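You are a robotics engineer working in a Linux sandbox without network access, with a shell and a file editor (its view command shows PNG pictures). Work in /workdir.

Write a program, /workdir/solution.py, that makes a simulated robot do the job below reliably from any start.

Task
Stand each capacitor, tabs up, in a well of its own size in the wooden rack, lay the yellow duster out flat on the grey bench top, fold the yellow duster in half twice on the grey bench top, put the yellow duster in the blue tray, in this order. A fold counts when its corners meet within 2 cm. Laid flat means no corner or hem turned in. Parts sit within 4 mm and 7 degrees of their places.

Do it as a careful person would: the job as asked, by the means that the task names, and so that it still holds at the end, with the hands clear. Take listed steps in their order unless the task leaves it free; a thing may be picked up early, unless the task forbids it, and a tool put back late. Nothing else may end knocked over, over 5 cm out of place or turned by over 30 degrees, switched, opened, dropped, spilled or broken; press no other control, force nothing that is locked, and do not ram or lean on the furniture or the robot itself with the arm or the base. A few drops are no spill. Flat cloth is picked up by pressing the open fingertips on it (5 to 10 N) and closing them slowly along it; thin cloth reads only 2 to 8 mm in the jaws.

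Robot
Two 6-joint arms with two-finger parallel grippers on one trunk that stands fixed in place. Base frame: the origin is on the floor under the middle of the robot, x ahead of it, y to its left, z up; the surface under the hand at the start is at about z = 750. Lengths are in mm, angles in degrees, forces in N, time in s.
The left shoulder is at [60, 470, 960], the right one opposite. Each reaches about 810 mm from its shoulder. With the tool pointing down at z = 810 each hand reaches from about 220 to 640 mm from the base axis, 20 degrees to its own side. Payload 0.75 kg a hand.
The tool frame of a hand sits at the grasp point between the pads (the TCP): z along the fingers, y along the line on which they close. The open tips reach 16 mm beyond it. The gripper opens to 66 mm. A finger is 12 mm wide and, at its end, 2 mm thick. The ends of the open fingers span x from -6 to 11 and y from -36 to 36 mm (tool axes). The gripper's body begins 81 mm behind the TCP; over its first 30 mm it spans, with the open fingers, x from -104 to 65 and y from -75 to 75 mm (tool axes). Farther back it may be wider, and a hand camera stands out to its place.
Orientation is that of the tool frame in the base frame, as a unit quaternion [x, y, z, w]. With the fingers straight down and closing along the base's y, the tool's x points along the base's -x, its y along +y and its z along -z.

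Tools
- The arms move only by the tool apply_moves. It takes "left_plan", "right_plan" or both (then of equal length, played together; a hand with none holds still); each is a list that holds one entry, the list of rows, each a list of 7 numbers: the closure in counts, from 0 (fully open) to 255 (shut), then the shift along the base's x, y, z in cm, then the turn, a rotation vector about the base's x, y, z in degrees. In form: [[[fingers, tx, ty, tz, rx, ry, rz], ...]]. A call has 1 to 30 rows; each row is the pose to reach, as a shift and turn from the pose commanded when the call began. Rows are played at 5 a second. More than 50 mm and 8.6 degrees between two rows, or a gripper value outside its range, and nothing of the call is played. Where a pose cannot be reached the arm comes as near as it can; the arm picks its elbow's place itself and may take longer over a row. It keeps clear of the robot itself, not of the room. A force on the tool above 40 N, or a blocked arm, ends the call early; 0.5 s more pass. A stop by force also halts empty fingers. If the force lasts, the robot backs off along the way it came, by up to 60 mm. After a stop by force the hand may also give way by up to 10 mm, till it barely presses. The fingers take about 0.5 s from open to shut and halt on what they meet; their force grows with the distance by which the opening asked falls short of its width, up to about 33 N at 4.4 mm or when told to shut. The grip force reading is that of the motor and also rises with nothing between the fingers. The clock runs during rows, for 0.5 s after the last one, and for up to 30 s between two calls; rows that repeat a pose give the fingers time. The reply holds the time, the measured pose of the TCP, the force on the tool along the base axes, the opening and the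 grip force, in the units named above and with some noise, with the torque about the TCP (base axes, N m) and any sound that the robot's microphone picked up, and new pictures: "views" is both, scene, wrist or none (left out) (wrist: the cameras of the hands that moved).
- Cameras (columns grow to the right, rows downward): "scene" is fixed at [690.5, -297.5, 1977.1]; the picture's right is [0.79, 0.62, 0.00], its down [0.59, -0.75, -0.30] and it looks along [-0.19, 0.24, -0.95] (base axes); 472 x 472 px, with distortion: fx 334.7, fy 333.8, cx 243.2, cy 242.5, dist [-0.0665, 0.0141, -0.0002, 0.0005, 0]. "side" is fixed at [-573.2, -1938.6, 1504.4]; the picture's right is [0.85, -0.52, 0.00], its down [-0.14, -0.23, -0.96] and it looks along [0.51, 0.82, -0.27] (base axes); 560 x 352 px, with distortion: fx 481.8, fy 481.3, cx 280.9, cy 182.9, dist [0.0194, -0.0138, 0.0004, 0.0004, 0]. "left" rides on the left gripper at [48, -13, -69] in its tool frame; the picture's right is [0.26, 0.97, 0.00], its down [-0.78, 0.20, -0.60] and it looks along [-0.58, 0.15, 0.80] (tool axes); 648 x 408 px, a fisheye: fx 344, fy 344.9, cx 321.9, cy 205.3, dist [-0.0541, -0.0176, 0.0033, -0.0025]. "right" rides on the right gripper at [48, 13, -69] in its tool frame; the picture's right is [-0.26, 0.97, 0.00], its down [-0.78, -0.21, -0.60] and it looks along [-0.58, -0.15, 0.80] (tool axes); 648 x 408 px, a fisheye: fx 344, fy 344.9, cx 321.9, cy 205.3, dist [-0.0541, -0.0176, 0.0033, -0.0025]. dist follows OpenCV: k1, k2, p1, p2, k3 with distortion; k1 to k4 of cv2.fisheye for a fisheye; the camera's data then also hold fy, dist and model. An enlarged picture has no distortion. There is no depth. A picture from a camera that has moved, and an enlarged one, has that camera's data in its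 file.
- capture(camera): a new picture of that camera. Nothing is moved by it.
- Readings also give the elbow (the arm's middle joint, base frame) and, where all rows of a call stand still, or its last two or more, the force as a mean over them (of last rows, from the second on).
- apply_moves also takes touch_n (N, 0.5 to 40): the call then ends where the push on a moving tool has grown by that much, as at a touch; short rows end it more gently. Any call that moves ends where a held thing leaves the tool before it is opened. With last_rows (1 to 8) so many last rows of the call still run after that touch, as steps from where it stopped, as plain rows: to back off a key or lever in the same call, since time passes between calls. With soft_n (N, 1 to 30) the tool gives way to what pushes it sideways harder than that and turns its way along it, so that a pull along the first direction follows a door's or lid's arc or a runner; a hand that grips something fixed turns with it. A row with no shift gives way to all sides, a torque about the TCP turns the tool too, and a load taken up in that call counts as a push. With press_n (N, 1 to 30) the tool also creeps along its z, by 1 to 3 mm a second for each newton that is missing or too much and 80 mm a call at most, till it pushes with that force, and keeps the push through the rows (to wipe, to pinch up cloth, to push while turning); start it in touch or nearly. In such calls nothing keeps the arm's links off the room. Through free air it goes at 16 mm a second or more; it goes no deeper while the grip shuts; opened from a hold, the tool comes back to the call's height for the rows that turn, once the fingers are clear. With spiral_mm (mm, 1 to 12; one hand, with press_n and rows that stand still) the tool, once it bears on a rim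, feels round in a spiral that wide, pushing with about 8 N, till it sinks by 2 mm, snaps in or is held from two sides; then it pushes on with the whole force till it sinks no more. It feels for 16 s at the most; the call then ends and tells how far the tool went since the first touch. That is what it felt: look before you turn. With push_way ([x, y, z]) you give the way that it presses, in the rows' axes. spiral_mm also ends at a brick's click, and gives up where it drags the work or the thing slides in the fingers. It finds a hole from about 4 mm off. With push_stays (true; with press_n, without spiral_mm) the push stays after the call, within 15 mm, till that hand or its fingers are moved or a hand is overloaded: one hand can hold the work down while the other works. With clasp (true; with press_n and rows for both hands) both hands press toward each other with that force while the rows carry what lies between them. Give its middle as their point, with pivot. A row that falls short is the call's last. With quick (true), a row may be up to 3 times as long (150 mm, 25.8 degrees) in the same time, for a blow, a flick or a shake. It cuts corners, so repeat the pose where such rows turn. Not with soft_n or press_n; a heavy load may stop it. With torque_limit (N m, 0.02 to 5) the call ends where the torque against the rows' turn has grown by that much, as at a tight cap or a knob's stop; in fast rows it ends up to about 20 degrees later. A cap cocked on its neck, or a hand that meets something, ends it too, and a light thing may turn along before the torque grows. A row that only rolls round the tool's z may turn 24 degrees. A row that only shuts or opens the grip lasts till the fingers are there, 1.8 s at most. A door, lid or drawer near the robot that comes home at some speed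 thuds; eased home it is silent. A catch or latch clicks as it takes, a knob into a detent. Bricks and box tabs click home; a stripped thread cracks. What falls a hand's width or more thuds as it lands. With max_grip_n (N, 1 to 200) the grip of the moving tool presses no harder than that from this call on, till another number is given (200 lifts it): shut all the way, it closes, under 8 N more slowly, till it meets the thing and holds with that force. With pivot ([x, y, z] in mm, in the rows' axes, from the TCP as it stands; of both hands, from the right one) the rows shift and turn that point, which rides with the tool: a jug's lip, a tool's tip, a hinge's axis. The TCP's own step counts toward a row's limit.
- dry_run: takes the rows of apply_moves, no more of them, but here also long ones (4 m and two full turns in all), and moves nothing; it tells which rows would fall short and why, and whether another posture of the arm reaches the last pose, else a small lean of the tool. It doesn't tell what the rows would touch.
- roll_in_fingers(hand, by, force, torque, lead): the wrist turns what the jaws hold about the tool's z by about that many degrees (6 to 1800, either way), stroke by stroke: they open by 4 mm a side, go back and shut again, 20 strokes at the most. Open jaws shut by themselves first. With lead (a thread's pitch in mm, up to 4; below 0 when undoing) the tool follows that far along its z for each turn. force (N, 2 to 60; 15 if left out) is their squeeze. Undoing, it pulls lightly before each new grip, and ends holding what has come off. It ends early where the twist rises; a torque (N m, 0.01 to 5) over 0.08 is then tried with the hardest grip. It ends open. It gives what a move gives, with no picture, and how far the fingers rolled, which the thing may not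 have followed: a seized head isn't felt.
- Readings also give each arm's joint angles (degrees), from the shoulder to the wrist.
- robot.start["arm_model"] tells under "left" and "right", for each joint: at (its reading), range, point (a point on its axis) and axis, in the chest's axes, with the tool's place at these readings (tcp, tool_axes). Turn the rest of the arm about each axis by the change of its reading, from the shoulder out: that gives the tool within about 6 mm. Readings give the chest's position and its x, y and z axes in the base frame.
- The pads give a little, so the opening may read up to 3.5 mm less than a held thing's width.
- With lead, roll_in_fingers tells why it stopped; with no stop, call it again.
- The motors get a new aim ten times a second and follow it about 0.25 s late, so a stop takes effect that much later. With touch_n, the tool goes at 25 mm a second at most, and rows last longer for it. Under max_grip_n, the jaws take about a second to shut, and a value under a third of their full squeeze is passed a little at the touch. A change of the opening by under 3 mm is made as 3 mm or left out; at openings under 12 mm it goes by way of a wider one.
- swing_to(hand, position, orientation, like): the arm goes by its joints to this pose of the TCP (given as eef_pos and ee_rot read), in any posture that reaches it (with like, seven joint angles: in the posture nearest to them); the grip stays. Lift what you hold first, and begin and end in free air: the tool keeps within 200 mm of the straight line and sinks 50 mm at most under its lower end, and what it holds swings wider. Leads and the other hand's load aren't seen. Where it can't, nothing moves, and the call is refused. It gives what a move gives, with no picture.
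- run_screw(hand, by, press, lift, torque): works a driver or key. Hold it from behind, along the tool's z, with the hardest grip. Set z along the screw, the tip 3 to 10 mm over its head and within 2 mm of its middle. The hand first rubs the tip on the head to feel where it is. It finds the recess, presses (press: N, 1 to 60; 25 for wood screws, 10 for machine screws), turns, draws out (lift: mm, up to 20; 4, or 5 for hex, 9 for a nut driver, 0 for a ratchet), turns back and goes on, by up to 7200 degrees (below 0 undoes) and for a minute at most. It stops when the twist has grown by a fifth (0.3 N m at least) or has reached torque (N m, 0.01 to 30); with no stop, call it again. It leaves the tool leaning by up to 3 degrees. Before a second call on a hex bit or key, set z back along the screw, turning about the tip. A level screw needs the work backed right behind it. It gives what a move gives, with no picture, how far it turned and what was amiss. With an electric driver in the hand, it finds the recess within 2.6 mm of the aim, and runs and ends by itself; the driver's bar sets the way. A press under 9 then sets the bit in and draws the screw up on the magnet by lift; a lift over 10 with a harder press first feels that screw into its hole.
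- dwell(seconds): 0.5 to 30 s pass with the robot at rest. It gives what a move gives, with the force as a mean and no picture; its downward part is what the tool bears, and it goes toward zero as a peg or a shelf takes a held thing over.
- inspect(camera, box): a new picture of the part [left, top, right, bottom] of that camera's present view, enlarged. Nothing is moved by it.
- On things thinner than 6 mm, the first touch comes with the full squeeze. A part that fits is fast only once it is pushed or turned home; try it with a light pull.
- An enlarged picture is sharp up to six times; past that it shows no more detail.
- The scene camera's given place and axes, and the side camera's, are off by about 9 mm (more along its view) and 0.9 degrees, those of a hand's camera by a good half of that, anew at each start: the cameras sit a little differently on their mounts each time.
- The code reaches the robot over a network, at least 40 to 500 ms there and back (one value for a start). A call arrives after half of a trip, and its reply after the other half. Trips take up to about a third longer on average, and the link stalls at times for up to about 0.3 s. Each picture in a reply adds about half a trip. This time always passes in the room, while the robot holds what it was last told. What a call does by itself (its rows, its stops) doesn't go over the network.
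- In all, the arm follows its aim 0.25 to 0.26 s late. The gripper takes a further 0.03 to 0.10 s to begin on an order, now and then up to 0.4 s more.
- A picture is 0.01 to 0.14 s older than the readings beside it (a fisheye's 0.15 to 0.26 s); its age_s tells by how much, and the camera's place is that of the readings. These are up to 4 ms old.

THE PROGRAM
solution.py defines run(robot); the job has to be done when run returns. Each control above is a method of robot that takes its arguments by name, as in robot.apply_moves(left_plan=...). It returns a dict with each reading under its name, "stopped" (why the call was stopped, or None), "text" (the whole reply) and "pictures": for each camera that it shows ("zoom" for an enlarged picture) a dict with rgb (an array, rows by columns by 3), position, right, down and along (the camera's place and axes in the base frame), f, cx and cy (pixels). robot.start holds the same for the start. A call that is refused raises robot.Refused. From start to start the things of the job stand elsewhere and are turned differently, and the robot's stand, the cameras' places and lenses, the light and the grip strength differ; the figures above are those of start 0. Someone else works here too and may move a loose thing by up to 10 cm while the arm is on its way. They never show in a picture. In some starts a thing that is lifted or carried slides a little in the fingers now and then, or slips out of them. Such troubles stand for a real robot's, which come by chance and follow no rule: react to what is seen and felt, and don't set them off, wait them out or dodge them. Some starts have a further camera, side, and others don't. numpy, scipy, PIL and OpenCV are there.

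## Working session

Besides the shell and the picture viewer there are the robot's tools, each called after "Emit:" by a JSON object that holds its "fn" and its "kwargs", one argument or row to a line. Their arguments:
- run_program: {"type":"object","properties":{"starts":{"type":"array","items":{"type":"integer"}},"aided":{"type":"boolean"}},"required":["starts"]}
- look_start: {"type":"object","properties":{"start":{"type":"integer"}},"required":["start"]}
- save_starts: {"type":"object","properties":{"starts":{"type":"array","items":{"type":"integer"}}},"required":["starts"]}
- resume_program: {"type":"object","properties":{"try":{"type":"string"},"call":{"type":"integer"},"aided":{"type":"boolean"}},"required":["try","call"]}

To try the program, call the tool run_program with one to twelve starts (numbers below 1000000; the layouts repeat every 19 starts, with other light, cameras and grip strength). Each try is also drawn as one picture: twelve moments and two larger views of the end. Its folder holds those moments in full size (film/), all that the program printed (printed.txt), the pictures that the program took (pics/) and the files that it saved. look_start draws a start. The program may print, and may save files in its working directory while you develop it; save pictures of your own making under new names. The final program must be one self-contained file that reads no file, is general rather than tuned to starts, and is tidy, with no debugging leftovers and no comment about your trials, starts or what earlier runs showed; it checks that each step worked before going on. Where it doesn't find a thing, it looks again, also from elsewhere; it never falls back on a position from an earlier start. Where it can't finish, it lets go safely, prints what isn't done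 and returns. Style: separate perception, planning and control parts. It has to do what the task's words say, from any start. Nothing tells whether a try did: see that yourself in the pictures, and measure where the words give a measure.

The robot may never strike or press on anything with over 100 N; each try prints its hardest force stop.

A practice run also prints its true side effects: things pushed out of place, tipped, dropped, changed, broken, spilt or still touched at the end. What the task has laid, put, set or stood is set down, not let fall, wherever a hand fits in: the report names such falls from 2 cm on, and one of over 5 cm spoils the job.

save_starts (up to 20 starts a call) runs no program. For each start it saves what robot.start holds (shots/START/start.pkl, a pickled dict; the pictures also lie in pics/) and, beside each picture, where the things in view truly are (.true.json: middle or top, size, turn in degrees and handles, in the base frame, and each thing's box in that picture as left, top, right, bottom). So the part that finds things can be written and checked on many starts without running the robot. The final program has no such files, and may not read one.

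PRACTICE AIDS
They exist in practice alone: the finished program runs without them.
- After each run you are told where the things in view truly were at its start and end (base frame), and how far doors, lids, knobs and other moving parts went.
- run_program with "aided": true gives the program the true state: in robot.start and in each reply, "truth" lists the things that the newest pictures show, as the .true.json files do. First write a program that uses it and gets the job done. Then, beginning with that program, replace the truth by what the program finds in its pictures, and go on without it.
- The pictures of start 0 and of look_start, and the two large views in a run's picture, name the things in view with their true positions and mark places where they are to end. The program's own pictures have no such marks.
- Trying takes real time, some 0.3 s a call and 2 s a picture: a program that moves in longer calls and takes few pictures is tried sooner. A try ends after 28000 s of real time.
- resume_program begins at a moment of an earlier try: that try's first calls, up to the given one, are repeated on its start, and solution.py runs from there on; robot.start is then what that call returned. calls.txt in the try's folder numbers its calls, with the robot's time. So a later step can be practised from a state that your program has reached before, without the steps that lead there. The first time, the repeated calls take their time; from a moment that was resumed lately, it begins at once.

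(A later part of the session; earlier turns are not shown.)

```bash
cd /workdir && cat src/l_spreading.py && cat src/h_control.py
```

```text
# ======================================================================================================
# The job: looking at the duster, and what the fingers do on it
# ======================================================================================================

def look_at_duster(rig, room, level=CLOTH_Z, view=None):
    """The duster's footprint from the scene camera; the hands' cameras fill in what their arms hide."""
    def masked(view, hidden):
        return view, hidden | view.covered_by(np.vstack([rack_points(room.rack, 2), at_height(rack_points(room.rack, 2), BENCH_Z)]))

    view = view or rig.overview()
    whole = Footprint([masked(view, hidden_by_arms(rig, view))], Grid(at_level(room.bench, level), BENCH_SIZE + (60, 0), 3.0))
    if not whole.cloth.any():
        raise Trouble('the duster is not in sight')
    low, high = whole.points.min(0) - 45, whole.points.max(0) + 45
    grid = Grid(make_pose((low + high) / 2), high - low, 1.0)
    view = rig.overview(np.vstack(whole.outlines)[:, None] + circle(25, 8)[0])
    pictures = [masked(view, hidden_by_arms(rig, view))]
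    footprint = Footprint(pictures, grid)
    if len(footprint.unseen_border()) > 20:
        footprint = Footprint(pictures + [masked(*hand_view(rig, arm)) for arm in rig.arms], grid)
    return footprint


def holds_cloth(arm):
    return arm.closure == closure_for(0) and arm.opening > 0.9


def check_holds(*arms):
    if not all(holds_cloth(arm) for arm in arms):
        raise Trouble('the duster is not in the fingers')


def carry_duster(rig, routes, speed=150.0):
    rig.move(routes, speed=speed, spin=40.0, free=False)
    check_holds(*routes)


def high_pose(arm, pose, height=TRAVEL_Z):
    """The pose above this one from which an empty hand passes over everything."""
    tip = carry(pose, TIP)
    high = within_reach(arm.model, at_height(tip, max(height, tip[2])), pose[:3, :3])
    return pose if high is None else high


def go_empty(rig, goals):
    """Takes empty hands to these poses, over the things on the bench."""
    rig.move({arm: [high_pose(arm, arm.pose), *joint_route(arm, high_pose(arm, arm.pose), high_pose(arm, pose)), pose]
              for arm, pose in goals.items()}, speed=220.0, spin=55.0)


def stand_back(rig, *arms):
    for arm in arms or rig.arms:
        arm.closure = min(arm.closure, closure_for(30))
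    go_empty(rig, {arm: resting_pose(arm.side) for arm in arms or rig.arms})


def look_afresh(rig, room, level=CLOTH_Z):
    """Takes the hands out of the way, follows the tray and the rack if these have been moved, and finds the duster."""
    stand_back(rig)
    view = rig.overview()
    follow_furniture(rig, room, view)
    return look_at_duster(rig, room, level, view)


def hover(rig, touches):
    for touch in touches:
        touch.arm.closure = closure_for(touch.opening)
    go_empty(rig, {touch.arm: touch.hover() for touch in touches})


def aim(rig, touches, footprint, window=80):
    """Takes the hands over their places, and corrects these by their own cameras; tells if the duster is still there."""
    hover(rig, touches)
    drifts = [footprint.drift(*hand_view(rig, touch.arm), touch.point, window) for touch in touches]
    seen = [drift for drift in drifts if drift is not None]
    for touch, drift in zip(touches, drifts if seen else ()):
        touch.point = touch.point + (seen[0] if drift is None else drift)
    return bool(seen)


def press_on(rig, touches, force):
    rig.move({touch.arm: [touch.pose(15), touch.pose(4)] for touch in touches}, speed=80, free=False)
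    rig.press({touch.arm: [touch.pose()] * 3 for touch in touches}, force)


def slide_along(rig, touches, shares, force, openings=None):
    return rig.press({touch.arm: [touch.pose(0, share) for share in shares] for touch in touches}, force, openings)


def gather(rig, touches, force):
    """Closes the pressed fingertips slowly along the duster, and eases the push so that they shut on the pleats."""
    rows = np.outer(np.linspace(1, 0, 9)[1:], [touch.opening for touch in touches])
    for _ in range(4):                       # a call ends early when the cloth gives way between the fingers
        rows = rows[min(len(rows) - 1, np.sum(rows.max(1) > max(touch.arm.opening for touch in touches) - 2)):]
        if not slide_along(rig, touches, ramp(-rows[:, 0], -touches[0].opening, -18), force, rows)['stopped']:
            break
    for lighter in (2, -1):
        slide_along(rig, touches, [1] * 3, lighter)


def pinch_up(rig, touches, force):
    """Gathers a pleat in each hand, and lifts the pleats a little."""
    press_on(rig, touches, force)
    gather(rig, touches, force)
    carry_duster(rig, {touch.arm: [touch.pose(12, 1)] for touch in touches}, speed=30)


def lift_off(rig, *arms):
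    rig.move({arm: [high_pose(arm, shifted(arm.pose, 22 * (UP - arm.pose[:3, 2])), 0.0)] for arm in arms}, speed=100, free=False)


def open_pleats(rig, touches):
    """Sets the pleats down, and opens the pressed fingers to draw them flat."""
    press_on(rig, touches, 4)
    opening = touches[0].opening
    slide_along(rig, touches, np.r_[np.linspace(0, 1, 7)[1:], 1, 1], 4, np.r_[np.linspace(8, opening, 6)[1:], [opening] * 3])
    rig.press({touch.arm: [touch.arm.pose] * 2 for touch in touches}, 0)
    lift_off(rig, *(touch.arm for touch in touches))


def drag(rig, touches):
    """Slides the duster along under the pressed fingertips."""
    hover(rig, touches)
    press_on(rig, touches, 2)
    rows = int(max(np.linalg.norm(touch.slide) for touch in touches) / 9) + 2
    slide_along(rig, touches, np.r_[np.linspace(0, 1, rows)[1:], 1, 1], 2)
    lift_off(rig, *(touch.arm for touch in touches))


def release(rig, *arms):
    rig.grip({arm: 30.0 for arm in arms})
    lift_off(rig, *arms)


# ======================================================================================================
# The job: laying the duster out flat
# ======================================================================================================

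def hang_up(rig, room, arm):
    """Lifts the duster by one hand till it hangs free, while the other one makes ready below."""
    other, pose = rig.other(arm), hanging_pose(room, arm)
    other.closure = 0.0
    start = high_pose(arm, arm.pose, 900.0)
    carry_duster(rig, {arm: [start, *joint_route(arm, start, pose)]}, speed=180)
    go_empty(rig, {other: side_views(room, other, arm.tip - 430 * UP)[0]})


def look_at_hang(rig, room, holder):
    """The free hand looks at the hanging duster from several sides; gives its silhouettes and its lowest tip."""
    arm, tip = rig.other(holder), holder.tip - 430 * UP
    for _ in range(2):
        silhouettes, poses = [], side_views(room, arm, tip)
        for pose in min((poses, poses[::-1]), key=lambda order: separation(order[0], arm.pose)[1]):
            rig.go(arm, pose, speed=200, spin=45)
            silhouettes.append(Silhouette(*hand_view(rig, arm), holder.tip))
        tip, former = lowest_tip(silhouettes, holder.tip), tip
        if tip[2] < former[2] + 60:
            break
    return silhouettes, tip


def take_lowest_corner(rig, room, holder):
    """The free hand grips the corner that hangs lowest; if that hangs broadside on, or is missed, the duster is turned."""
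    arm = rig.other(holder)
    for turns, hanging_yaw in enumerate(HANGING_YAWS):
        if turns:
            carry_duster(rig, {holder: joint_route(holder, holder.pose, hanging_pose(room, holder, hanging_yaw))})
        grip = lowest_grip(room, arm, *look_at_hang(rig, room, holder))
        if grip is None:
            continue
        width, point, yaw = grip
        if turns == 0 and width > 28 and yaw < 75:
            continue
        rig.go(arm, level_hand(arm, point, 100, yaw), speed=200, spin=45)
        rig.go(arm, level_hand(arm, point, -5, yaw), speed=90)
        rig.grip({arm: 0.0})
        if holds_cloth(arm):
            return
        arm.closure = 0.0
        rig.go(arm, level_hand(arm, point, 130, yaw))
    raise Trouble('the fingers miss the lowest corner')


def hold_level(rig, room, holder, x, z, yaws):
    """Brings the two hands, one above the other, to the same height, with the duster just slack between them."""
    arms, middle = rig.arms, lane(room)[1] + 20
    span = 0.93 * np.linalg.norm(holder.tip - rig.other(holder).tip)
    half_way = {arm: np.r_[x - 40, middle + arm.sign * 0.35 * span, z + 70 + (0.33 if arm is holder else -0.33) * span,
                           -75 * arm.sign, 65] for arm in arms}
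    stops = [[np.r_[arm.tip, degrees_of(arm.pose[:3, 2]), 85] for arm in arms], [half_way[arm] for arm in arms],
             [np.r_[x, middle + arm.sign * span / 2, z, yaw, 35] for arm, yaw in zip(arms, yaws)]]
    carry_duster(rig, pair_routes(room, arms, stops))
    return span


def hold_by_diagonal(rig, room, holder):
    """Passes the duster from hand to hand till they hold opposite corners; gives the upper hand, and how often it was passed."""
    for passes in range(5):
        hang_up(rig, room, holder)
        take_lowest_corner(rig, room, holder)
        if np.linalg.norm(rig.left.tip - rig.right.tip) > 0.78 * np.hypot(*DUSTER_SIZE):
            return holder, passes
        hold_level(rig, room, holder, lane(room)[0] + 140, 1100.0, (-55, 55))
        rig.grip({holder: FULL_OPENING})
        rig.go(holder, shifted(holder.pose, (0, 120 * holder.sign, 30)))
        holder = rig.other(holder)
    raise Trouble('the duster does not hang out')


def lay_from_diagonal(rig, room, holder, keeper):
    """Lays the duster down as two triangles whose tips trail; gives the pinch for one of these, and the footprint."""
    near, middle = lane(room)
    yaws = [(10 if arm is keeper else -55) * arm.sign for arm in rig.arms]
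    span = hold_level(rig, room, holder, near + 220, 1060.0, yaws)
    right = middle - (235 if keeper is rig.left else 205)
    path = ((220, 1060, 35), (310, 1010, 35), (290, 950, 30), (190, 880, 20), (90, 815, 10), (20, 775, 5))
    carry_duster(rig, pair_routes(room, rig.arms, [
        [(near + x, right + span, z, yaws[0], lean), (near + x, right, max(z, OVER_TRAY_Z), yaws[1], lean)] for x, z, lean in path]))
    footprint = look_at_duster(rig, room)
    touch = apex_touch(room, rig.arms, footprint, keeper)
    if touch is None:
        raise Trouble('no third corner of the duster lies open')
    return touch, footprint


def raise_edge(rig, room):
    """Lifts the duster by the short edge between the hands till it hangs free."""
    (near, middle), (left, right) = lane(room), rig.arms
    centre, yaw = (left.tip + right.tip) / 2, degrees_of(left.tip - right.tip) - 90
    start = [np.r_[arm.tip + 30 * UP, degrees_of(arm.pose[:3, 1]) - 90, 25] for arm in rig.arms]
    stops = [start, abreast(*centre[:2], 880, 35, 0.7 * yaw), abreast(near + 140, middle, 1060, 55, 0.1 * yaw),
             abreast(near + 12, middle, 1150, 70)]
    carry_duster(rig, pair_routes(room, rig.arms, stops))


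def lay_away(rig, room):
    """Lays the hanging duster out away from the robot, after a stroke over the bench that unrolls its free corners."""
    near, middle = lane(room)

    def along(*path):
        return pair_routes(room, rig.arms, [abreast(near + x, middle, z, lean) for x, z, lean in path])

    carry_duster(rig, along((12, 1150, 70), (30, 1110, 70), (110, 1050, 70), (330, 1030, 70), (300, 1100, 72), (240, 1150, 72), (12, 1150, 70)), 200)
    touches = far_edge_touches(room, rig.arms)
    end = touches[0].point[0] - near
    carry_duster(rig, along((12, 1150, 70), (22, 1118, 70), (52, 1080, 70), (end - 170, 945, 60), (end - 45, 810, 42), (end - 10, 775, 38)), 130)
    open_pleats(rig, touches)
    drag(rig, smoothing_touches(room, rig.arms, look_afresh(rig, room)))


def take_by_short_edge(rig, room, footprint):
    """Gets from any heap to a pleat in each hand, at the two ends of a short edge.

    Only a pleat that was pinched on a flat corner lets that corner lie flat again, so it takes two such.
    """
    touch = first_touch(room, rig.arms, footprint)
    hover(rig, [touch])
    pinch_up(rig, [touch], 10)
    for lays in range(5):
        holder, passes = hold_by_diagonal(rig, room, touch.arm)
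        keeper = holder if lays > 0 and passes == 0 else None
        touch, footprint = lay_from_diagonal(rig, room, holder, keeper)
        other = rig.other(touch.arm)
        release(rig, *([touch.arm] if other is keeper else rig.arms))
        if other is not keeper:
            stand_back(rig, other)
        if not aim(rig, [touch], footprint):
            raise Trouble('the duster is not where it was')
        pinch_up(rig, [touch], 7)
        if other is keeper:
            return
    raise Trouble('the duster does not open out')


def put_down(rig, room):
    """Lets the duster down on the bench anyhow, if a hand holds it."""
    holder = max(filter(holds_cloth, rig.arms), key=lambda arm: arm.tip[2], default=None)
    if holder is not None:
        other, (near, middle), sign = rig.other(holder), lane(room), holder.sign
        rig.grip({other: FULL_OPENING})
        stand_back(rig, other)
        route = single_route(room, holder, [(near + 240, middle - 70 * sign, 1220, -50 * sign, 60),
                                            (near + 45, middle + 100 * sign, 775, -50 * sign, 10)])
        start = high_pose(holder, holder.pose, 900.0)
        rig.move({holder: [start, *joint_route(holder, start, route[0]), *route]}, free=False)
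        release(rig, holder)


def lay_out_flat(rig, room):
    for attempt in range(8):
        try:
            put_down(rig, room)
            footprint = look_afresh(rig, room)
            if lies_flat(footprint):
                return
            touches = far_corner_touches(room, rig.arms, footprint) if attempt % 3 else None
            if touches is None:
                take_by_short_edge(rig, room, footprint)
            elif aim(rig, touches, footprint):
                pinch_up(rig, touches, 7)
            else:
                continue
            raise_edge(rig, room)
            lay_away(rig, room)
        except Trouble as trouble:
            print(f'Taking the duster up anew: {trouble}.')
    raise Trouble('the duster does not lie flat')


# ======================================================================================================
# Control
# ======================================================================================================

ROW_TIME, MOST_ROWS = 0.2, 30
ROW_SHIFT, ROW_TURN = 48.0, np.radians(8.3)
STIFFNESS = np.array([43.0, 265.0, 227.0, 10.0, 37.0, 10.4])  # of the joints, in N m per radian


class Friction:
    """Learns how far from its aim each joint comes to rest: it sags under its load and drags against its motion."""

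    def __init__(self):
        # For each joint, in degrees: offset, sag per N m, drag, drag per N m.
        self.terms = np.array([[0, 0, 0.12, 0], [0, 0.11, 0.2, 0.075], [0, 0.05, 0.15, 0.06]] + [[0, 0, 0.25, 0]] * 3)
        self.spread = np.tile(np.diag(np.array([0.15, 0.04, 0.1, 0.02]) ** 2), (6, 1, 1))

    @staticmethod
    def _factors(torques, ways):
        return np.stack([np.ones(6), torques, -ways, -ways * np.abs(torques)], 1)

    def lag(self, torques, ways):
        return np.radians(np.sum(self._factors(torques, ways) * self.terms, 1))

    def learn(self, torques, ways, lag, travel):
        """Takes in the lag of those joints that came to rest after moving."""
        misses = np.degrees(lag - self.lag(torques, ways))
        for i, factors in enumerate(self._factors(torques, ways)):
            if abs(ways[i]) > 0.9 and abs(misses[i]) < 1.5:
                self.spread[i] += np.diag([1.0, 0, 0.3, 0]) * (0.02 + 0.002 * min(np.degrees(travel), 30)) ** 2
                gain = self.spread[i] @ factors / (factors @ self.spread[i] @ factors + 0.06 ** 2)
                self.terms[i] += gain * misses[i]
                self.terms[i, 2:] = np.maximum(self.terms[i, 2:], 0.0)
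                self.spread[i] -= np.outer(gain, factors @ self.spread[i])

    def expect_new_load(self):
        self.spread[:, 0, 0] += np.array([0, 0.3, 0.2, 0.1, 0.2, 0]) ** 2


class Arm:
    """What is known of one arm: its readings, the pose that it was last told, and its grip."""

    def __init__(self, side, start):
        self.side = side
        self.model, self.friction = ArmModel(side, start), Friction()
        self.frame = View(start['pictures'][side])
        self.bench_colour = bench_colour(self.frame)
        self.command, self.guessed = None, False
        self.closure = 0.0
        self.read(start)

    def read(self, reply):
        joints = np.radians(np.array(reply[self.side + '_joint angles'])[Chain.JOINTS])
        pose, jacobian, _ = self.model.chain.forward(joints)
        miss, shifts = reply[self.side + '_eef_pos'] - pose[:3, 3], jacobian[:3]
        self.joints = joints + shifts.T @ np.linalg.solve(shifts @ shifts.T + 150 ** 2 * np.eye(3), miss)
        self.opening = reply[self.side + '_gripper_width']
        self.grip_force = reply[self.side + '_gripper_force']

    @property
    def pose(self):
        return self.model.tool(self.joints)

    @property
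    def position(self):
        return self.pose[:3, 3]

    @property
    def tip(self):
        return carry(self.pose, TIP)

    @property
    def sign(self):
        """The way along y to this arm's own side."""
        return 1 if self.side == 'left' else -1

    def joints_along(self, poses):
        track, joints = [], self.joints
        least = min(np.radians(1), self.model.chain.margin(joints) - np.radians(0.5))
        for pose in poses:
            joints = self.model.joints_for(pose, joints)
            if joints is None or self.model.chain.margin(joints) < least:
                raise Trouble(f'the {self.side} arm does not reach {np.round(pose[:3, 3])}')
            track.append(joints)
        return np.array(track)

    def aims_along(self, track):
        """Joint aims that make up for sag and drag, and the way in which each joint moves last."""
        aims, ways, former = [], np.zeros(6), self.joints
        for joints in track:
            step = joints - former
            ways = np.where(np.abs(step) > np.radians(0.015), np.sign(step), ways)
            former = np.where(np.abs(step) > np.radians(0.015), joints, former)
            aims.append(joints - self.friction.lag(self.model.chain.weight_torques(joints), ways))
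        return aims, ways

    def resting_aim(self, joints):
        """The aim under which the joints stay where they are without creeping."""
        return joints - self.friction.lag(self.model.chain.weight_torques(joints), np.zeros(6))

    def pressing_aim(self, joints, force):
        """The aim under which the fingertips, held up at these joints, press down with this force."""
        pose, jacobian, _ = self.model.chain.forward(joints)
        torques = -force * (jacobian[:3].T + np.cross(jacobian[3:].T, pose[:3, :3] @ TIP)) @ UP / 1000
        lag = self.friction.lag(self.model.chain.weight_torques(joints), np.clip(torques / 0.3, -1, 1))
        return joints + torques / STIFFNESS - lag

    def row(self, command, closure):
        swing = turn_vector(command[:3, :3] @ self.command[:3, :3].T)
        return [float(value) for value in np.r_[closure, (command[:3, 3] - self.command[:3, 3]) / 10, np.degrees(swing)]]


def closure_for(opening):
    return float(np.clip(255 * (1 - opening / FULL_OPENING), 0, 255))


def separation(first, second):
    """Distance and angle between two poses."""
    return np.linalg.norm(first[:3, 3] - second[:3, 3]), np.linalg.norm(turn_vector(first[:3, :3] @ second[:3, :3].T))


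def timed_rows(routes, speed, spin):
    """The poses, row by row, along routes of equally many poses, played together with a gentle start and end."""
    legs = np.array([[separation(a, b) for a, b in zip(route, route[1:])] for route in routes]).max(0)
    ends = np.r_[0, np.cumsum(np.maximum(legs[:, 0] / speed, np.degrees(legs[:, 1]) / spin) + 1e-6)]
    count = int(np.ceil(ends[-1] / ROW_TIME + (0.9 if ends[-1] > 0.05 else 0)))
    paces = np.minimum(1.0, np.minimum(np.arange(1, count + 1), np.arange(count, 0, -1)) / 2)
    marks = np.interp(np.cumsum(paces) / paces.sum() * ends[-1], ends, np.arange(len(ends)))
    spots = [(min(int(mark), len(legs) - 1), mark - min(int(mark), len(legs) - 1)) for mark in marks]
    return [[blend(route[leg], route[leg + 1], share) for leg, share in spots] for route in routes]


def within_row_limits(starts, commands):
    """The rows of commands for several arms, with more put in wherever a step would be too long."""
    rows, former = [], starts
    for row in zip(*commands):
        steps = np.array([separation(a, b) for a, b in zip(former, row)]) / (ROW_SHIFT, ROW_TURN)
        parts = int(steps.max()) + 1
        rows += [[blend(a, b, (i + 1) / parts) for a, b in zip(former, row)] for i in range(parts)]
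        former = row
    return rows


class Rig:
    """The robot's two arms and its cameras. Poses are true ones, as far as the arms' models know."""

    def __init__(self, robot):
        self.robot = robot
        self.left, self.right = self.arms = tuple(Arm(side, robot.start) for side in ('left', 'right'))
        scene = View(robot.start['pictures']['scene'])
        self.scene_pose, self.scene_given, self.scene_colour = scene.pose, scene.pose, bench_colour(scene)
        self.scene_frame = scene

    def other(self, arm):
        return self.right if arm is self.left else self.left

    def _call(self, control, **arguments):
        try:
            reply = getattr(self.robot, control)(**arguments)
        except self.robot.Refused as refusal:
            raise Trouble(f'{control} was refused: {refusal}') from refusal
        if 'left_joint angles' in reply:
            for arm in self.arms:
                arm.read(reply)
        return reply

    def _swing(self, arm, joints):
        command = arm.model.chain.pose(arm.resting_aim(joints))
        reply = self._call('swing_to', hand=arm.side, position=command[:3, 3].tolist(),
                           orientation=Rotation.from_matrix(command[:3, :3]).as_quat().tolist(),
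                           like=np.insert(np.degrees(joints), 2, 0.0).tolist())
        arm.command, arm.guessed = None if reply['stopped'] else command, False

    def know_command(self, arm):
        """Rows count from the pose last told, which a stop or a press changes; a swing on the spot sets it anew."""
        for _ in range(3):
            if arm.command is None or arm.guessed:
                try:
                    self._swing(arm, arm.joints)
                except Trouble:                   # too near to the other hand: a guess has to do till they are apart
                    if arm.command is None:
                        arm.command, arm.guessed = arm.model.chain.pose(arm.resting_aim(arm.joints)), True
                    return
        if arm.command is None:
            raise Trouble(f'the {arm.side} arm is held up')

    def _play(self, arms, rows, closures=None, **options):
        """Plays rows of commands; gives the last reply."""
        calls = -(-len(rows) // MOST_ROWS)
        for part in np.array_split(np.arange(len(rows)), calls):
            plans = {arm.side + '_plan': [[arm.row(rows[k][i], arm.closure if closures is None else closures[k][i])
                                           for k in part]] for i, arm in enumerate(arms)}
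            reply = self._call('apply_moves', **plans, **options)
            for i, arm in enumerate(arms):
                arm.command = None if reply['stopped'] else rows[part[-1]][i]
            if reply['stopped']:
                break
        return reply

    def move(self, routes, speed=160.0, spin=36.0, free=True):
        """Takes each arm through its list of poses; with `free` nothing is to hold the hands back."""
        arms = list(routes)
        for arm in arms:
            self.know_command(arm)
        timed = timed_rows([[arm.pose] + list(routes[arm]) for arm in arms], speed, spin)
        tracks = [arm.joints_along(poses) for arm, poses in zip(arms, timed)]
        plans = [arm.aims_along(track) for arm, track in zip(arms, tracks)]
        commands = [[arm.model.chain.pose(aim) for aim in aims + [aims[-1], arm.resting_aim(track[-1])]]
                    for arm, track, (aims, _) in zip(arms, tracks, plans)]
        before = [arm.joints for arm in arms]
        reply = self._play(arms, within_row_limits([arm.command for arm in arms], commands))
        if reply['stopped']:
            raise Trouble(reply['stopped'])
        for arm, track, (aims, ways), was in zip(arms, tracks, plans, before):
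            if np.abs(arm.joints - track[-1]).max() > np.radians(1.4 if free else 4.0):
                arm.command = None                # the robot has changed the order, to keep clear of itself
            elif free:
                moved = np.abs(arm.joints - was) > np.radians(0.08)
                arm.friction.learn(arm.model.chain.weight_torques(arm.joints), ways * moved,
                                   arm.joints - aims[-1], np.abs(track[-1] - was).max())

    def go(self, arm, *poses, **manner):
        self.move({arm: poses}, **manner)

    def settle(self, arm, pose, tolerance=0.5, tries=4):
        """Corrects the hand's pose till it is within `tolerance` mm."""
        for _ in range(tries):
            distance, angle = separation(arm.pose, pose)
            if distance + 60 * angle < tolerance:
                return
            self.go(arm, pose, speed=60)

    def press(self, routes, forces, openings=None):
        """Takes the fingertips through these poses, one to a row, pressing down with this force, or with a force each.

        `openings` holds the grips' opening for each row, or an opening each.
        """
        arms = list(routes)
        for arm in arms:
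            self.know_command(arm)
        commands = [[arm.model.chain.pose(arm.pressing_aim(joints, force)) for joints in arm.joints_along(routes[arm])]
                    for arm, force in zip(arms, np.broadcast_to(forces, len(arms)))]
        rows = within_row_limits([arm.command for arm in arms], commands)
        closures = [[arm.closure for arm in arms]] * len(rows)
        if openings is not None:
            closures[-len(openings):] = [[closure_for(each) for each in np.broadcast_to(row, len(arms))] for row in openings]
        for arm, closure in zip(arms, closures[-1]):
            arm.closure = closure
        return self._play(arms, rows, closures)

    def grip(self, openings, rows=1, **options):
        """Sets the openings of the hands, which stand still, over so many rows."""
        arms = list(openings)
        for arm in arms:
            self.know_command(arm)
        closures = np.linspace([arm.closure for arm in arms], [closure_for(openings[arm]) for arm in arms], rows + 1)[1:]
        for arm, closure in zip(arms, closures[-1]):
            arm.closure = closure
        self._play(arms, [[arm.command for arm in arms]] * rows, closures, **options)

    def look(self, arm, points=None):
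        """A picture from a hand's camera, enlarged round `points` if they are given."""
        if points is None:
            view = View(self._call('capture', camera=arm.side)['pictures'][arm.side])
            arm.bench_colour = bench_colour(view, arm.bench_colour)
            arm.joints = arm.model.joints_behind(view, arm.joints)
            pose = arm.pose @ arm.model.seat
        else:
            box = arm.frame.placed(arm.pose @ arm.model.seat).box_round(points)
            view = View(self._call('inspect', camera=arm.side, box=box)['pictures']['zoom'])
            arm.bench_colour = bench_colour(view, arm.bench_colour)
            pose = arm.pose @ arm.model.seat @ inverse(arm.model.chain.pose(arm.joints) @ arm.model.mount) @ view.pose
        view.rgb *= GREY / arm.bench_colour
        return view.placed(pose)

    def overview(self, points=None):
        """A picture from the scene camera, enlarged round `points` if they are given."""
        if points is None:
            view = View(self._call('capture', camera='scene')['pictures']['scene'])
        else:
            box = self.scene_frame.placed(self.scene_pose).box_round(points)
            view = View(self._call('inspect', camera='scene', box=box)['pictures']['zoom'])
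        self.scene_colour = bench_colour(view, self.scene_colour)
        view.rgb *= GREY / self.scene_colour
        return view.placed(self.scene_pose @ inverse(self.scene_given) @ view.pose)
```

```bash
cd /workdir && cat src/e_duster.py && cat dev_m0.py dev_p2.py dev_n1.py
```

```text
# ======================================================================================================
# Perception: the duster
# ======================================================================================================

def stripe_colour(rgb):
    return ramp(-shares(rgb)[0], -0.8, -0.6)


def cloth_pattern(rgb):
    return np.stack([cloth_colour(rgb), cloth_colour(rgb) * stripe_colour(rgb)], -1)


@dataclass(eq=False)
class Corner:
    """A corner of the duster's outline."""
    point: np.ndarray
    sides: np.ndarray                        # the two directions that lead away from it
    likeness: float                          # of the pattern to that at a true corner
    blunt: float                             # how much of its tip is missing

    @property
    def inward(self):
        return unit(self.sides.sum(0))

    @property
    def true(self):
        return self.likeness > 0.6


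class Footprint:
    """The duster as it lies on a level, from pictures and their masks; each picture fills in what those before it hide."""

    def __init__(self, pictures, grid):
        self.grid, self.seen = grid, np.zeros(grid.points.shape[:2], bool)
        self.rgb = np.full(grid.points.shape, GREY, np.float32)
        for view, hidden in pictures:
            new = (view.sample(grid.points, ~hidden) > 0.99) & ~self.seen
            self.rgb[new] = view.sample(grid.points, smooth(view.rgb, 0.5))[new]
            self.seen |= new
        cloth = cv2.morphologyEx((cloth_colour(self.rgb) > 0.5).astype(np.uint8), cv2.MORPH_OPEN, np.ones((3, 3)))
        contours = [each for each in cv2.findContours(cloth, cv2.RETR_EXTERNAL, cv2.CHAIN_APPROX_NONE)[0]
                    if cv2.contourArea(each) * grid.step ** 2 > 600 and self._yellow_within(each)]
        self.cloth = cv2.drawContours(np.zeros_like(cloth), contours, -1, 1, cv2.FILLED) > 0
        self.outlines = [grid.point(each[:, 0]) for each in contours]

    def _yellow_within(self, contour):
        inside = cv2.drawContours(np.zeros(self.seen.shape, np.uint8), [contour], -1, 1, cv2.FILLED) > 0
        return np.mean(blueness(self.rgb[inside]) < -0.42) > 0.2

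    @property
    def points(self):
        return self.grid.points[self.cloth]

    @property
    def area(self):
        return self.cloth.sum() * self.grid.step ** 2

    def value(self, image, points):
        return values_at(image, self.grid.cell(points), 0.0)

    def depth(self):
        """How far each cell lies inside the outline."""
        return cv2.distanceTransform(self.cloth.astype(np.uint8), cv2.DIST_L2, 3) * self.grid.step

    def unseen_border(self):
        """Points of the outline at which the duster may go on out of sight."""
        points = np.vstack(self.outlines + [np.zeros((0, 3))])
        return points[self.value(cv2.erode(self.seen.astype(np.uint8), np.ones((5, 5)), borderValue=0), points) < 0.5]

    def _likeness(self, point, sides):
        u, v = np.meshgrid(np.arange(2.0, 64.0), np.arange(2.0, 64.0))
        points = point + u[..., None] * sides[0] + v[..., None] * sides[1]
        shown = self.value(self.cloth, points) > 0.99
        if shown.mean() < 0.6:
            return 0.0
        stripes = self.value(stripe_colour(self.rgb), points)[shown]
        patterns = [smooth(((u + a) % CHECK < STRIPE) | ((v + b) % CHECK < STRIPE), 2.0)[shown]
                    for a, b in itertools.product((0, STRIPE), repeat=2)]
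        return max(unit(stripes - stripes.mean()) @ unit(pattern - pattern.mean()) for pattern in patterns)

    def _corner_at(self, line, index):
        reach = np.linalg.norm(line - line[index], axis=1)
        arms = []
        for way in (-1, 1):
            run = (index + way * np.arange(min(len(line), int(60 / self.grid.step)))) % len(line)
            run = run[:np.argmax(np.r_[reach[run], np.inf] > 32)]
            points = line[run[reach[run] > 6]]
            if len(points) < 8:
                return None
            _, spread, axes = np.linalg.svd(points - points.mean(0), full_matrices=False)
            if spread[1] > 1.3 * np.sqrt(len(points)) or self.value(self.seen, points + 3 * unit(line[index] - line.mean(0))).mean() < 0.6:
                return None
            arms.append((points.mean(0), axes[0] * np.sign(axes[0] @ (points.mean(0) - line[index]))))
        (first, first_way), (second, second_way) = arms
        if abs(first_way @ second_way) > 0.45:
            return None
        sides = np.array([first_way, second_way])
        point = first + first_way * np.linalg.solve((sides * [[1], [-1]]).T[:2], (second - first)[:2])[0]
        blunt = flat_distance(line, point).min()
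        if blunt > 9 or self.value(self.cloth, (point + 15 * sides.sum(0))[None])[0] < 0.5:
            return None
        return Corner(point, sides, self._likeness(point, sides), blunt)

    def corners(self):
        """The outline's square corners, the truest first."""
        found, span = [], int(20 / self.grid.step)
        for line in self.outlines:
            sharpness = np.sum(unit(np.roll(line, span, 0) - line) * unit(np.roll(line, -span, 0) - line), 1)
            for index in np.argsort(-sharpness):
                if sharpness[index] < -0.6:
                    break
                if sharpness[index] >= sharpness.take(np.arange(index - span // 2, index + span // 2), mode='wrap').max():
                    corner = self._corner_at(line, index)
                    if corner is not None and all(flat_distance(corner.point, other.point) > 10 for other in found):
                        found.append(corner)
        return sorted(found, key=lambda corner: -corner.likeness)

    def rectangle(self, size, tolerance):
        """Four points round the outline, if that is a whole rectangle of this size, its long side first; else None."""
        corners = [corner.point for corner in self.corners() if corner.blunt < 0.55 * tolerance]
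        for points in itertools.combinations(corners, 4):
            points = np.array(sorted(points, key=lambda point: bearing(point - np.mean(points, 0))))
            points = np.roll(points, int(flat_distance(points[0], points[1]) < flat_distance(points[1], points[2])), 0)
            lengths = flat_distance(points, np.roll(points, -1, 0))
            sides = outline(points, 4, 0)[0]
            if (np.abs(lengths - np.tile(size, 2)).max() < tolerance
                    and cKDTree(np.vstack(self.outlines)).query(sides)[0].max() < tolerance):
                return points
        return None

    def frame(self):
        """The pose and the size of the least rectangle round the duster; its x is the side that points most ahead."""
        (x, y), size, angle = cv2.minAreaRect(self.points[:, :2].astype(np.float32))
        pose = level_pose(x, y, self.grid.pose[2, 3], wrapped(np.radians(angle), np.pi / 2))
        return pose, np.ptp(carry(inverse(pose), self.points), axis=0)[:2]

    def chord(self, point, way):
        """The two points at which the line through `point` leaves the duster, the one behind first."""
        strip = Grid(level_pose(*point, bearing(way)), (900, 16), 1.0)
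        along = strip.local[0, self.value(self.cloth, strip.points).mean(0) > 0.5, 0]
        if len(along) == 0:
            raise Trouble('the duster is not whole in the picture')
        return point + np.outer(along[[0, -1]], way)

    def halving_points(self, way, insets):
        """The line that halves the duster across `way`: its points this far inside the right edge and the left one."""
        across = np.cross(UP, way)
        ends = self.chord(self.frame()[0][:3, 3], across)
        return [self.chord(end + (inset + 10) * inward, way).mean(0) - 10 * inward
                for end, inset, inward in zip(ends, insets, (across, -across))]

    def follows(self, point, way):
        """How well the stripes round `point` run along and across `way`, from -1 to 1."""
        patch = Grid(level_pose(*point, bearing(way)), (70, 70), 1.0)
        across, along = np.gradient(smooth(self.value(stripe_colour(self.rgb), patch.points), 1.5))
        slopes = along + 1j * across
        return np.cos(np.angle(np.sum(slopes ** 4 / (np.abs(slopes) ** 2 + 1e-9))))

    def drift(self, view, hidden, point, window):
        """By how much a close view shows the duster shifted near `point`; None if it shows something else there."""
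        near, wide = (Grid(make_pose(at_height(point, self.grid.pose[2, 3])), (size, size), 1.0) for size in (window, window + 30))
        shown = (view.sample(near.points, ~hidden) > 0.99).astype(np.float32)
        known = smooth(cloth_pattern(self.value(self.rgb, wide.points)), 1.2)
        seen = smooth(cloth_pattern(view.sample(near.points, smooth(view.rgb, 1.0))), 1.2)
        costs = cv2.matchTemplate(known, seen, cv2.TM_SQDIFF, mask=shown) / max(shown.sum(), 1.0)
        cost, _, cell, _ = cv2.minMaxLoc(costs)
        shift = np.r_[wide.half - near.half - cell, 0.0]
        return shift if cost < 0.07 and np.abs(shift).max() < 14 else None


def edge_near(view, point, way):
    """Where a close view shows the duster beginning along `way` from `point`; at a ridge in the edge, if there is one."""
    strip = Grid(level_pose(*point, bearing(way)), (90, 40), 0.5)
    cloth = ndimage.binary_opening(cloth_colour(view.sample(strip.points, smooth(view.rgb, 0.7))) > 0.4, np.ones((1, 6)))
    rows = cloth.any(1) & ~cloth[:, 0]
    if rows.mean() < 0.5:
        raise Trouble('its edge is not where it should be')
    ahead, aside = strip.local[0, cloth[rows].argmax(1), 0], strip.local[rows, 0, 1]
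    base = np.percentile(ahead, 12)
    notch = np.maximum(ahead - base - 3, 0.0) ** 2
    return carry(strip.pose, np.array([base, np.clip(notch @ aside / (notch.sum() + 100), -6, 6), 0.0]))


class Silhouette:
    """The duster that hangs from `top`, as a camera beside its lower end sees it."""

    def __init__(self, view, hidden, top):
        warmth = -blueness(smooth(view.rgb, 0.8))
        parts, _ = ndimage.label((warmth > np.clip(np.median(warmth), -0.05, 0.08) + 0.16) & ~hidden)
        self.origin, self.rays = view.position, view.rays(np.argwhere(parts)[:, ::-1])
        self.way = unit(at_height(top - self.origin, 0.0))
        self.left = np.cross(UP, self.way)
        aside, up = self._passing(top)
        labels, below = parts[parts > 0], (np.abs(aside) < 90) & (up > -400) & (up < 0)
        if below.sum() < 200:
            raise Trouble('the hanging duster is not in sight')
        self.rays = self.rays[labels == np.bincount(labels[below]).argmax()]

    def _passing(self, point):
        """How far to the left of `point`, and how far above it, each ray passes."""
        spots = self.origin - point + self.rays * (self.way @ (point - self.origin) / np.maximum(self.rays @ self.way, 0.05))[:, None]
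        return spots @ self.left, spots[:, 2]

    def tips(self, near):
        """The rays to the few lowest tips of the outline."""
        aside, up = self._passing(near)
        order = np.argsort(up)
        rim = order[np.unique(np.round(aside[order] / 3), return_index=True)[1]]
        tips = rim[up[rim] == ndimage.minimum_filter1d(up[rim], 9)]
        return self.rays[tips[np.argsort(up[tips])[:4]]]

    def section(self, point):
        """How far to the left of `point` the nearest part at its height begins and ends."""
        aside, up = self._passing(point)
        aside = np.sort(aside[np.abs(up) < np.abs(up).min() + 5])
        run = min(np.split(aside, np.flatnonzero(np.diff(aside) > 4) + 1), key=lambda run: np.abs(run).min())
        return run[[0, -1]]


def lowest_tip(silhouettes, top):
    """The lowest point on which several silhouettes agree."""
    origins = np.array([each.origin for each in silhouettes])
    tips = [crossing(origins, np.array(rays)) for rays in itertools.product(*(each.tips(top) for each in silhouettes))]
    return min(tips, key=lambda tip: tip[0][2] + 8 * max(0.0, tip[1] - 3) + 2 * max(0.0, flat_distance(tip[0], top) - 110))[0]


def place_above_tip(silhouettes, tip, height):
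    """A point of the hanging duster at this height, as near to its lowest tip as there is room for the fingers."""
    point, sides, asides = at_height(tip, height), np.array([each.left for each in silhouettes]), []
    for each in silhouettes:
        ends = each.section(point)
        asides.append(np.clip(np.clip(0, *ends) + np.array([-18, 18]), *ends).mean())
    return point + np.linalg.solve(sides.T @ sides + 0.1 * np.eye(3), sides.T @ asides)


def lies_flat(footprint):
    """Whether the duster lies open with its length ahead, and with no corner or hem turned in."""
    points = footprint.rectangle(DUSTER_SIZE, 10)
    return points is not None and abs(unit(points[1] - points[0])[0]) > 0.96


def has_size(footprint, least, most):
    size = footprint.frame()[1]
    return bool(np.all((size > least) & (size < most))) and footprint.area > 0.8 * np.prod(least)


def lies_halved(footprint):
    """A layer that lies askew makes the outline larger, and a hem that is turned in makes it smaller."""
    return has_size(footprint, DUSTER_SIZE / (2, 1) - 7, DUSTER_SIZE / (2, 1) + (18, 11))


def lies_quartered(footprint, play=0.0):
    return has_size(footprint, DUSTER_SIZE / 2 - 12 - play, DUSTER_SIZE / 2 + (22, 16) + play)
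def begin(robot,path):
    global SPY,rig,room,L,R,E
    rig,E=load_state(robot,'/workdir/runs/'+path+'.pkl'); SPY=rig.robot; room=E['room']; L,R=rig.arms
    for a in rig.arms: a.guessed=getattr(a,'guessed',False)
    return rig
def gauge():
    if 'T' not in E:
        rig.overview(); rk=SPY.truth['wooden capacitor rack']; tr=SPY.truth['blue tray']
        a=np.array(rk['centre'][:2])-tr['centre'][:2]; b=room.rack[:2,3]-room.tray[:2,3]
        dy=bearing(b)-bearing(a); E['T']=level_pose(*room.rack[:2,3],0,dy)@inverse(level_pose(*rk['centre'][:2],0,0)); print('gauge',pose_change(E['T']))
    return E['T']
def tc(new=False):
    if new: SPY.capture(camera='scene')
    return carry(E['T'],np.array(SPY.truth['yellow duster']['own_corners']))
def I(x): return np.round(np.asarray(x,float)).astype(int).tolist()
def hands(): return f"L{I(L.tip)} {L.opening} R{I(R.tip)} {R.opening}"
def save(name): save_state(rig,name,**E)
def snap(tag):
    near,mid=lane(room); rig.overview(at_height(np.array([near+190,mid])+circle(290,8)[0][:,:2],750.)); print('   *',tag,'call',SPY.before+len(SPY.log),I(tc()),hands())
def tstr(t): return None if t is None else f"{t.arm.side} {I(t.point[:2])} yaw {t.yaw:.0f} lean {t.lean:.0f}"
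FMT.update(look_at_duster=lambda r,a:f"area {r.area/1e3:.1f} frame {I(r.frame()[1])} "+' '.join(f"{I(c.point[:2])}/{c.likeness:.2f}/{c.blunt:.0f}" for c in r.corners())+f" truth {I(tc())} spread {spread(tc())}",
  first_touch=lambda r,a:tstr(r),apex_touch=lambda r,a:tstr(r),far_corner_touches=lambda r,a:r and [tstr(t) for t in r],
  lowest_grip=lambda r,a:r and (I(r[0]),I(r[1]),I(r[2])),lowest_tip=lambda r,a:f"{I(r)} truth {I(tc()[tc()[:,2].argmin()])}",
  first_fold_touches=lambda r,a:[tstr(t) for t in r],second_fold_touches=lambda r,a:[tstr(t) for t in r],crease_touch=lambda r,a:tstr(r),aim_inside_edge=lambda r,a:(tstr(a[2]),tstr(r)),lies_flat=lambda r,a:r,lies_halved=lambda r,a:r,lies_quartered=lambda r,a:r,
  aim=lambda r,a:(r,[tstr(t) for t in a[1]]),follow_furniture=lambda r,a:(I(a[1].tray[:2,3]),I(a[1].rack[:2,3])))
for n in 'pinch_up hang_up take_lowest_corner hold_level raise_edge lay_away put_down open_pleats drag'.split(): FMT[n]=lambda r,a:hands()
_drift=Footprint.drift
def drift(s,*a):
    k=cv2.minMaxLoc; got=[]
    def m(c): got.append(k(c)[0]); return k(c)
    cv2.minMaxLoc=m
    try: r=_drift(s,*a)
    finally: cv2.minMaxLoc=k
    print('    drift',r,'cost %.3f'%got[0]); return r
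Footprint.drift=drift
trace(*[n for n in FMT if n in globals()])

def spread(c): return round(max(np.linalg.norm(a-b) for a in c for b in c))
def hs(tag,ref=None):
    c=tc(True); t=np.zeros(3) if ref is None else ref.tip; d=c-t
    print('   #',tag,'x',I(d[:,0]),'y',I(d[:,1]),'z',I(d[:,2]),'spread',spread(c),L.opening,R.opening,'top',SPY.truth['yellow duster'].get('top',''))

def after(n,fn):
    f=globals()[n]
    def g(*a,**k):
        r=f(*a,**k); fn(n,r,a); return r
    globals()[n]=g
NSAVE=[0]
def keep(n,r,a): NSAVE[0]+=1; save(f'{NSAVE[0]:02d}_{n}')
for n in ('lay_out_flat','fold_away','fold_rightward','take_by_short_edge'): after(n,keep)

class Stop(BaseException): pass
_print=print; NT=[0,2]
def print(*a,**k):
    _print(*a,**k)
    if str(a[0]).startswith(('Taking','Laying')):
        NT[0]+=1
        if NT[0]>=NT[1]: raise Stop()
def ticket():
    f='/workdir/ticket'; k=int(open(f).read()); open(f,'w').write(str(k+1)); return k
def zoom(a,tag='',r=30):
    v=rig.look(a,carry(a.pose,TIP)+r*box_corners(np.array([2.,2]))+5*UP+(-8,0,0)); save_view(v,f'z{SPY.before+len(SPY.log):04d}_{tag}.png')
def spot(a,p,tag,r=40):
    v=rig.look(a,p+r*box_corners(np.array([2.,2]))); save_view(v,f'z{SPY.before+len(SPY.log):04d}_{tag}.png')
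def over(tag):
    v=rig.overview(np.array([390,40,760])+circle(210,8)[0]); save_view(v,f'z{SPY.before+len(SPY.log):04d}_{tag}.png')
after('carry_duster',lambda n,r,a:hs(n))
def plan2(fp,inset=17,op=60.):
    far,near=fp.halving_points(fp.frame()[0][:3,1],(inset,0)); yaw=degrees_of(far-near)
    return pair_fitted(room,([Touch(L,far,yaw,3.,op),Touch(R,near,yaw,lean,44.)] for lean in (22.,26.,30.)),0)
def finish(touches,lift=None):
    rise,lay=second_fold_routes(room,touches)
    carry_duster(rig,rise,110); zoom(R,'hang',60); over('hang'); carry_duster(rig,lay,100); release(rig,*rig.arms)
    stand_back(rig); over('end'); hs('END'); save('folded2')
def retract(edge,op=32.,by=22.,outer=6.,F=6):
    t=Touch(R,edge.point+(outer+op/2)*edge.way,edge.yaw+90,5.,op,by/2*edge.way)
    hover(rig,[t]); press_on(rig,[t],F)
    slide_along(rig,[t],np.linspace(0,1,6)[1:].tolist()+[1],F,np.linspace(op,op-by,6)[1:].tolist()+[op-by]); print(hands()); zoom(R,'retracted')
    rig.press({R:[R.pose]*2},0); lift_off(rig,R)
def variantA(depth=3.,**k):
    fp=look_at_duster(rig,room); hs('START'); crease,edge=plan2(fp); print(tstr(crease),tstr(edge))
    retract(edge,**k); hs('retracted')
    hover(rig,[crease,edge]); spot(R,edge.point,'hem')
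    d=fp.drift(*hand_view(rig,L),crease.point,80)
    if d is not None: crease.point=crease.point+d
    edge=aim_inside_edge(rig,room,edge,depth)
    press_on(rig,[crease,edge],[10,8]); zoom(R,'pressed'); gather(rig,[crease,edge],[10,8]); print(hands()); zoom(R,'gathered')
    carry_duster(rig,{t.arm:[t.pose(25)] for t in (crease,edge)},30); zoom(R,'lifted',45)
    finish((crease,edge))
def variantB(op=36.,outer=4.):
    fp=look_at_duster(rig,room); hs('START'); crease,edge=plan2(fp)
    t=Touch(R,edge.point+(op/2-outer)*edge.way,edge.yaw+90,5.,op,op/2*edge.way)
    hover(rig,[t]); press_on(rig,[t],8); zoom(R,'pressed')
    slide_along(rig,[t],[.15,.3,.45,.45],8,[op*.85,op*.7,op*.55,op*.55]); zoom(R,'half'); print(hands())
    gather(rig,[t],8); print(hands()); zoom(R,'gathered')
    rig.go(R,t.pose(40,1),speed=40,free=False); print(hands()); zoom(R,'lifted',50); hs('lifted')
    rig.go(R,t.pose(110,1),speed=60,free=False); print(hands()); zoom(R,'lifted',70); hs('lifted'); over('lifted')
def run(robot):
    global RIDGE_PULL
    RIDGE_PULL=0.; k=ticket(); begin(robot,'103_start10/03_fold_away'); print('variant',k)
    stand_back(rig)
    try: [variantA,variantB][k]()
    except Trouble as t: print('TROUBLE',t)
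def _cc(r,a):
    rig,room,cap,hold=a[:4]
    return f'{cap.kind.name} slide {pose_change(inverse(hold.taken)@hold.pose)[[0,2,4]]} {r} rack {room.rack[:2,3]} {np.degrees(yaw_of(room.rack)):.1f} op {rig.left.opening}'
F2={'carry_capacitor':_cc,'sight_standing':lambda r,a:f'{a[2].kind.name} {a[2].foot} -> {r}',
 'list_capacitors':lambda r,a:[(c.kind.name,*I(c.foot[:2]),c.well) for c in r],
 'photograph_rack':lambda r,a:(len(r[0]),len(r[1])),'calibrate':lambda r,a:(r[1][:2,3],r[2].astype(int)),
 'next_transfer':lambda r,a:r and (r[0].kind.name,)+tuple(map(float,r[1:])),'next_shift':lambda r,a:r and r[0].kind.name,
 'stand_in_well':lambda r,a:'','scout':lambda r,a:'','shift_capacitor':lambda r,a:''}
def safe(f):
    def g(*a):
        try: return f(*a)
        except Exception as e: return f'(fmt {e!r})'
    return g
FMT.update(F2); trace(*F2)
for n in FMT: FMT[n]=safe(FMT[n])
PH=['']
def zoom(a,tag=''):
    v=rig.look(a,carry(a.pose,TIP)+30*box_corners(np.array([2.,2]))+5*UP+(-8,0,0)); save_view(v,f'z{SPY.before+len(SPY.log):04d}_{tag}.png')
def phase(n):
    f=globals()[n]
    def g(*a,**k):
        PH[0]=n
        try: return f(*a,**k)
        finally: PH[0]=''
    globals()[n]=g
for n in ('fold_away','fold_rightward','draw_into_tray'): phase(n)
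after('gather',lambda n,r,a:PH[0] and print('      gathered',hands()))
after('pinch_up',lambda n,r,a:PH[0] in('fold_rightward',) and zoom(R,n))
after('press_on',lambda n,r,a:PH[0]=='fold_rightward' and a[1][0].arm is R and zoom(R,n))
after('carry_duster',lambda n,r,a:PH[0] and (a[2] if len(a)>2 else 0)>50 and hs(PH[0]))
for n in ('raise_edge',): after(n,lambda n,r,a:snap(n))
_lq=lies_quartered
def lies_quartered(fp,play=0.): return _lq(fp,play) or _lq(fp,30)
NT[:]=0,3
_print2=print
def print(*a,**k):
    _print2(*a,**k)
    if str(a[0]).startswith('Laying'): raise Stop()
def run(robot):
    global SPY,rig,room,L,R,E
    SPY=Spy(robot); rig=Rig(SPY); L,R=rig.arms
    try:
        room,views=survey(rig); E={'room':room}; gauge()
        save_state(rig,'surveyed',views=views,**E)
        rack_capacitors(rig,room,views); save('racked')
        fold_and_stow(rig,room); print('DONE')
    except (Trouble,Stop) as e: print('GAVE UP',e)
    hs('END'); save('end')
```

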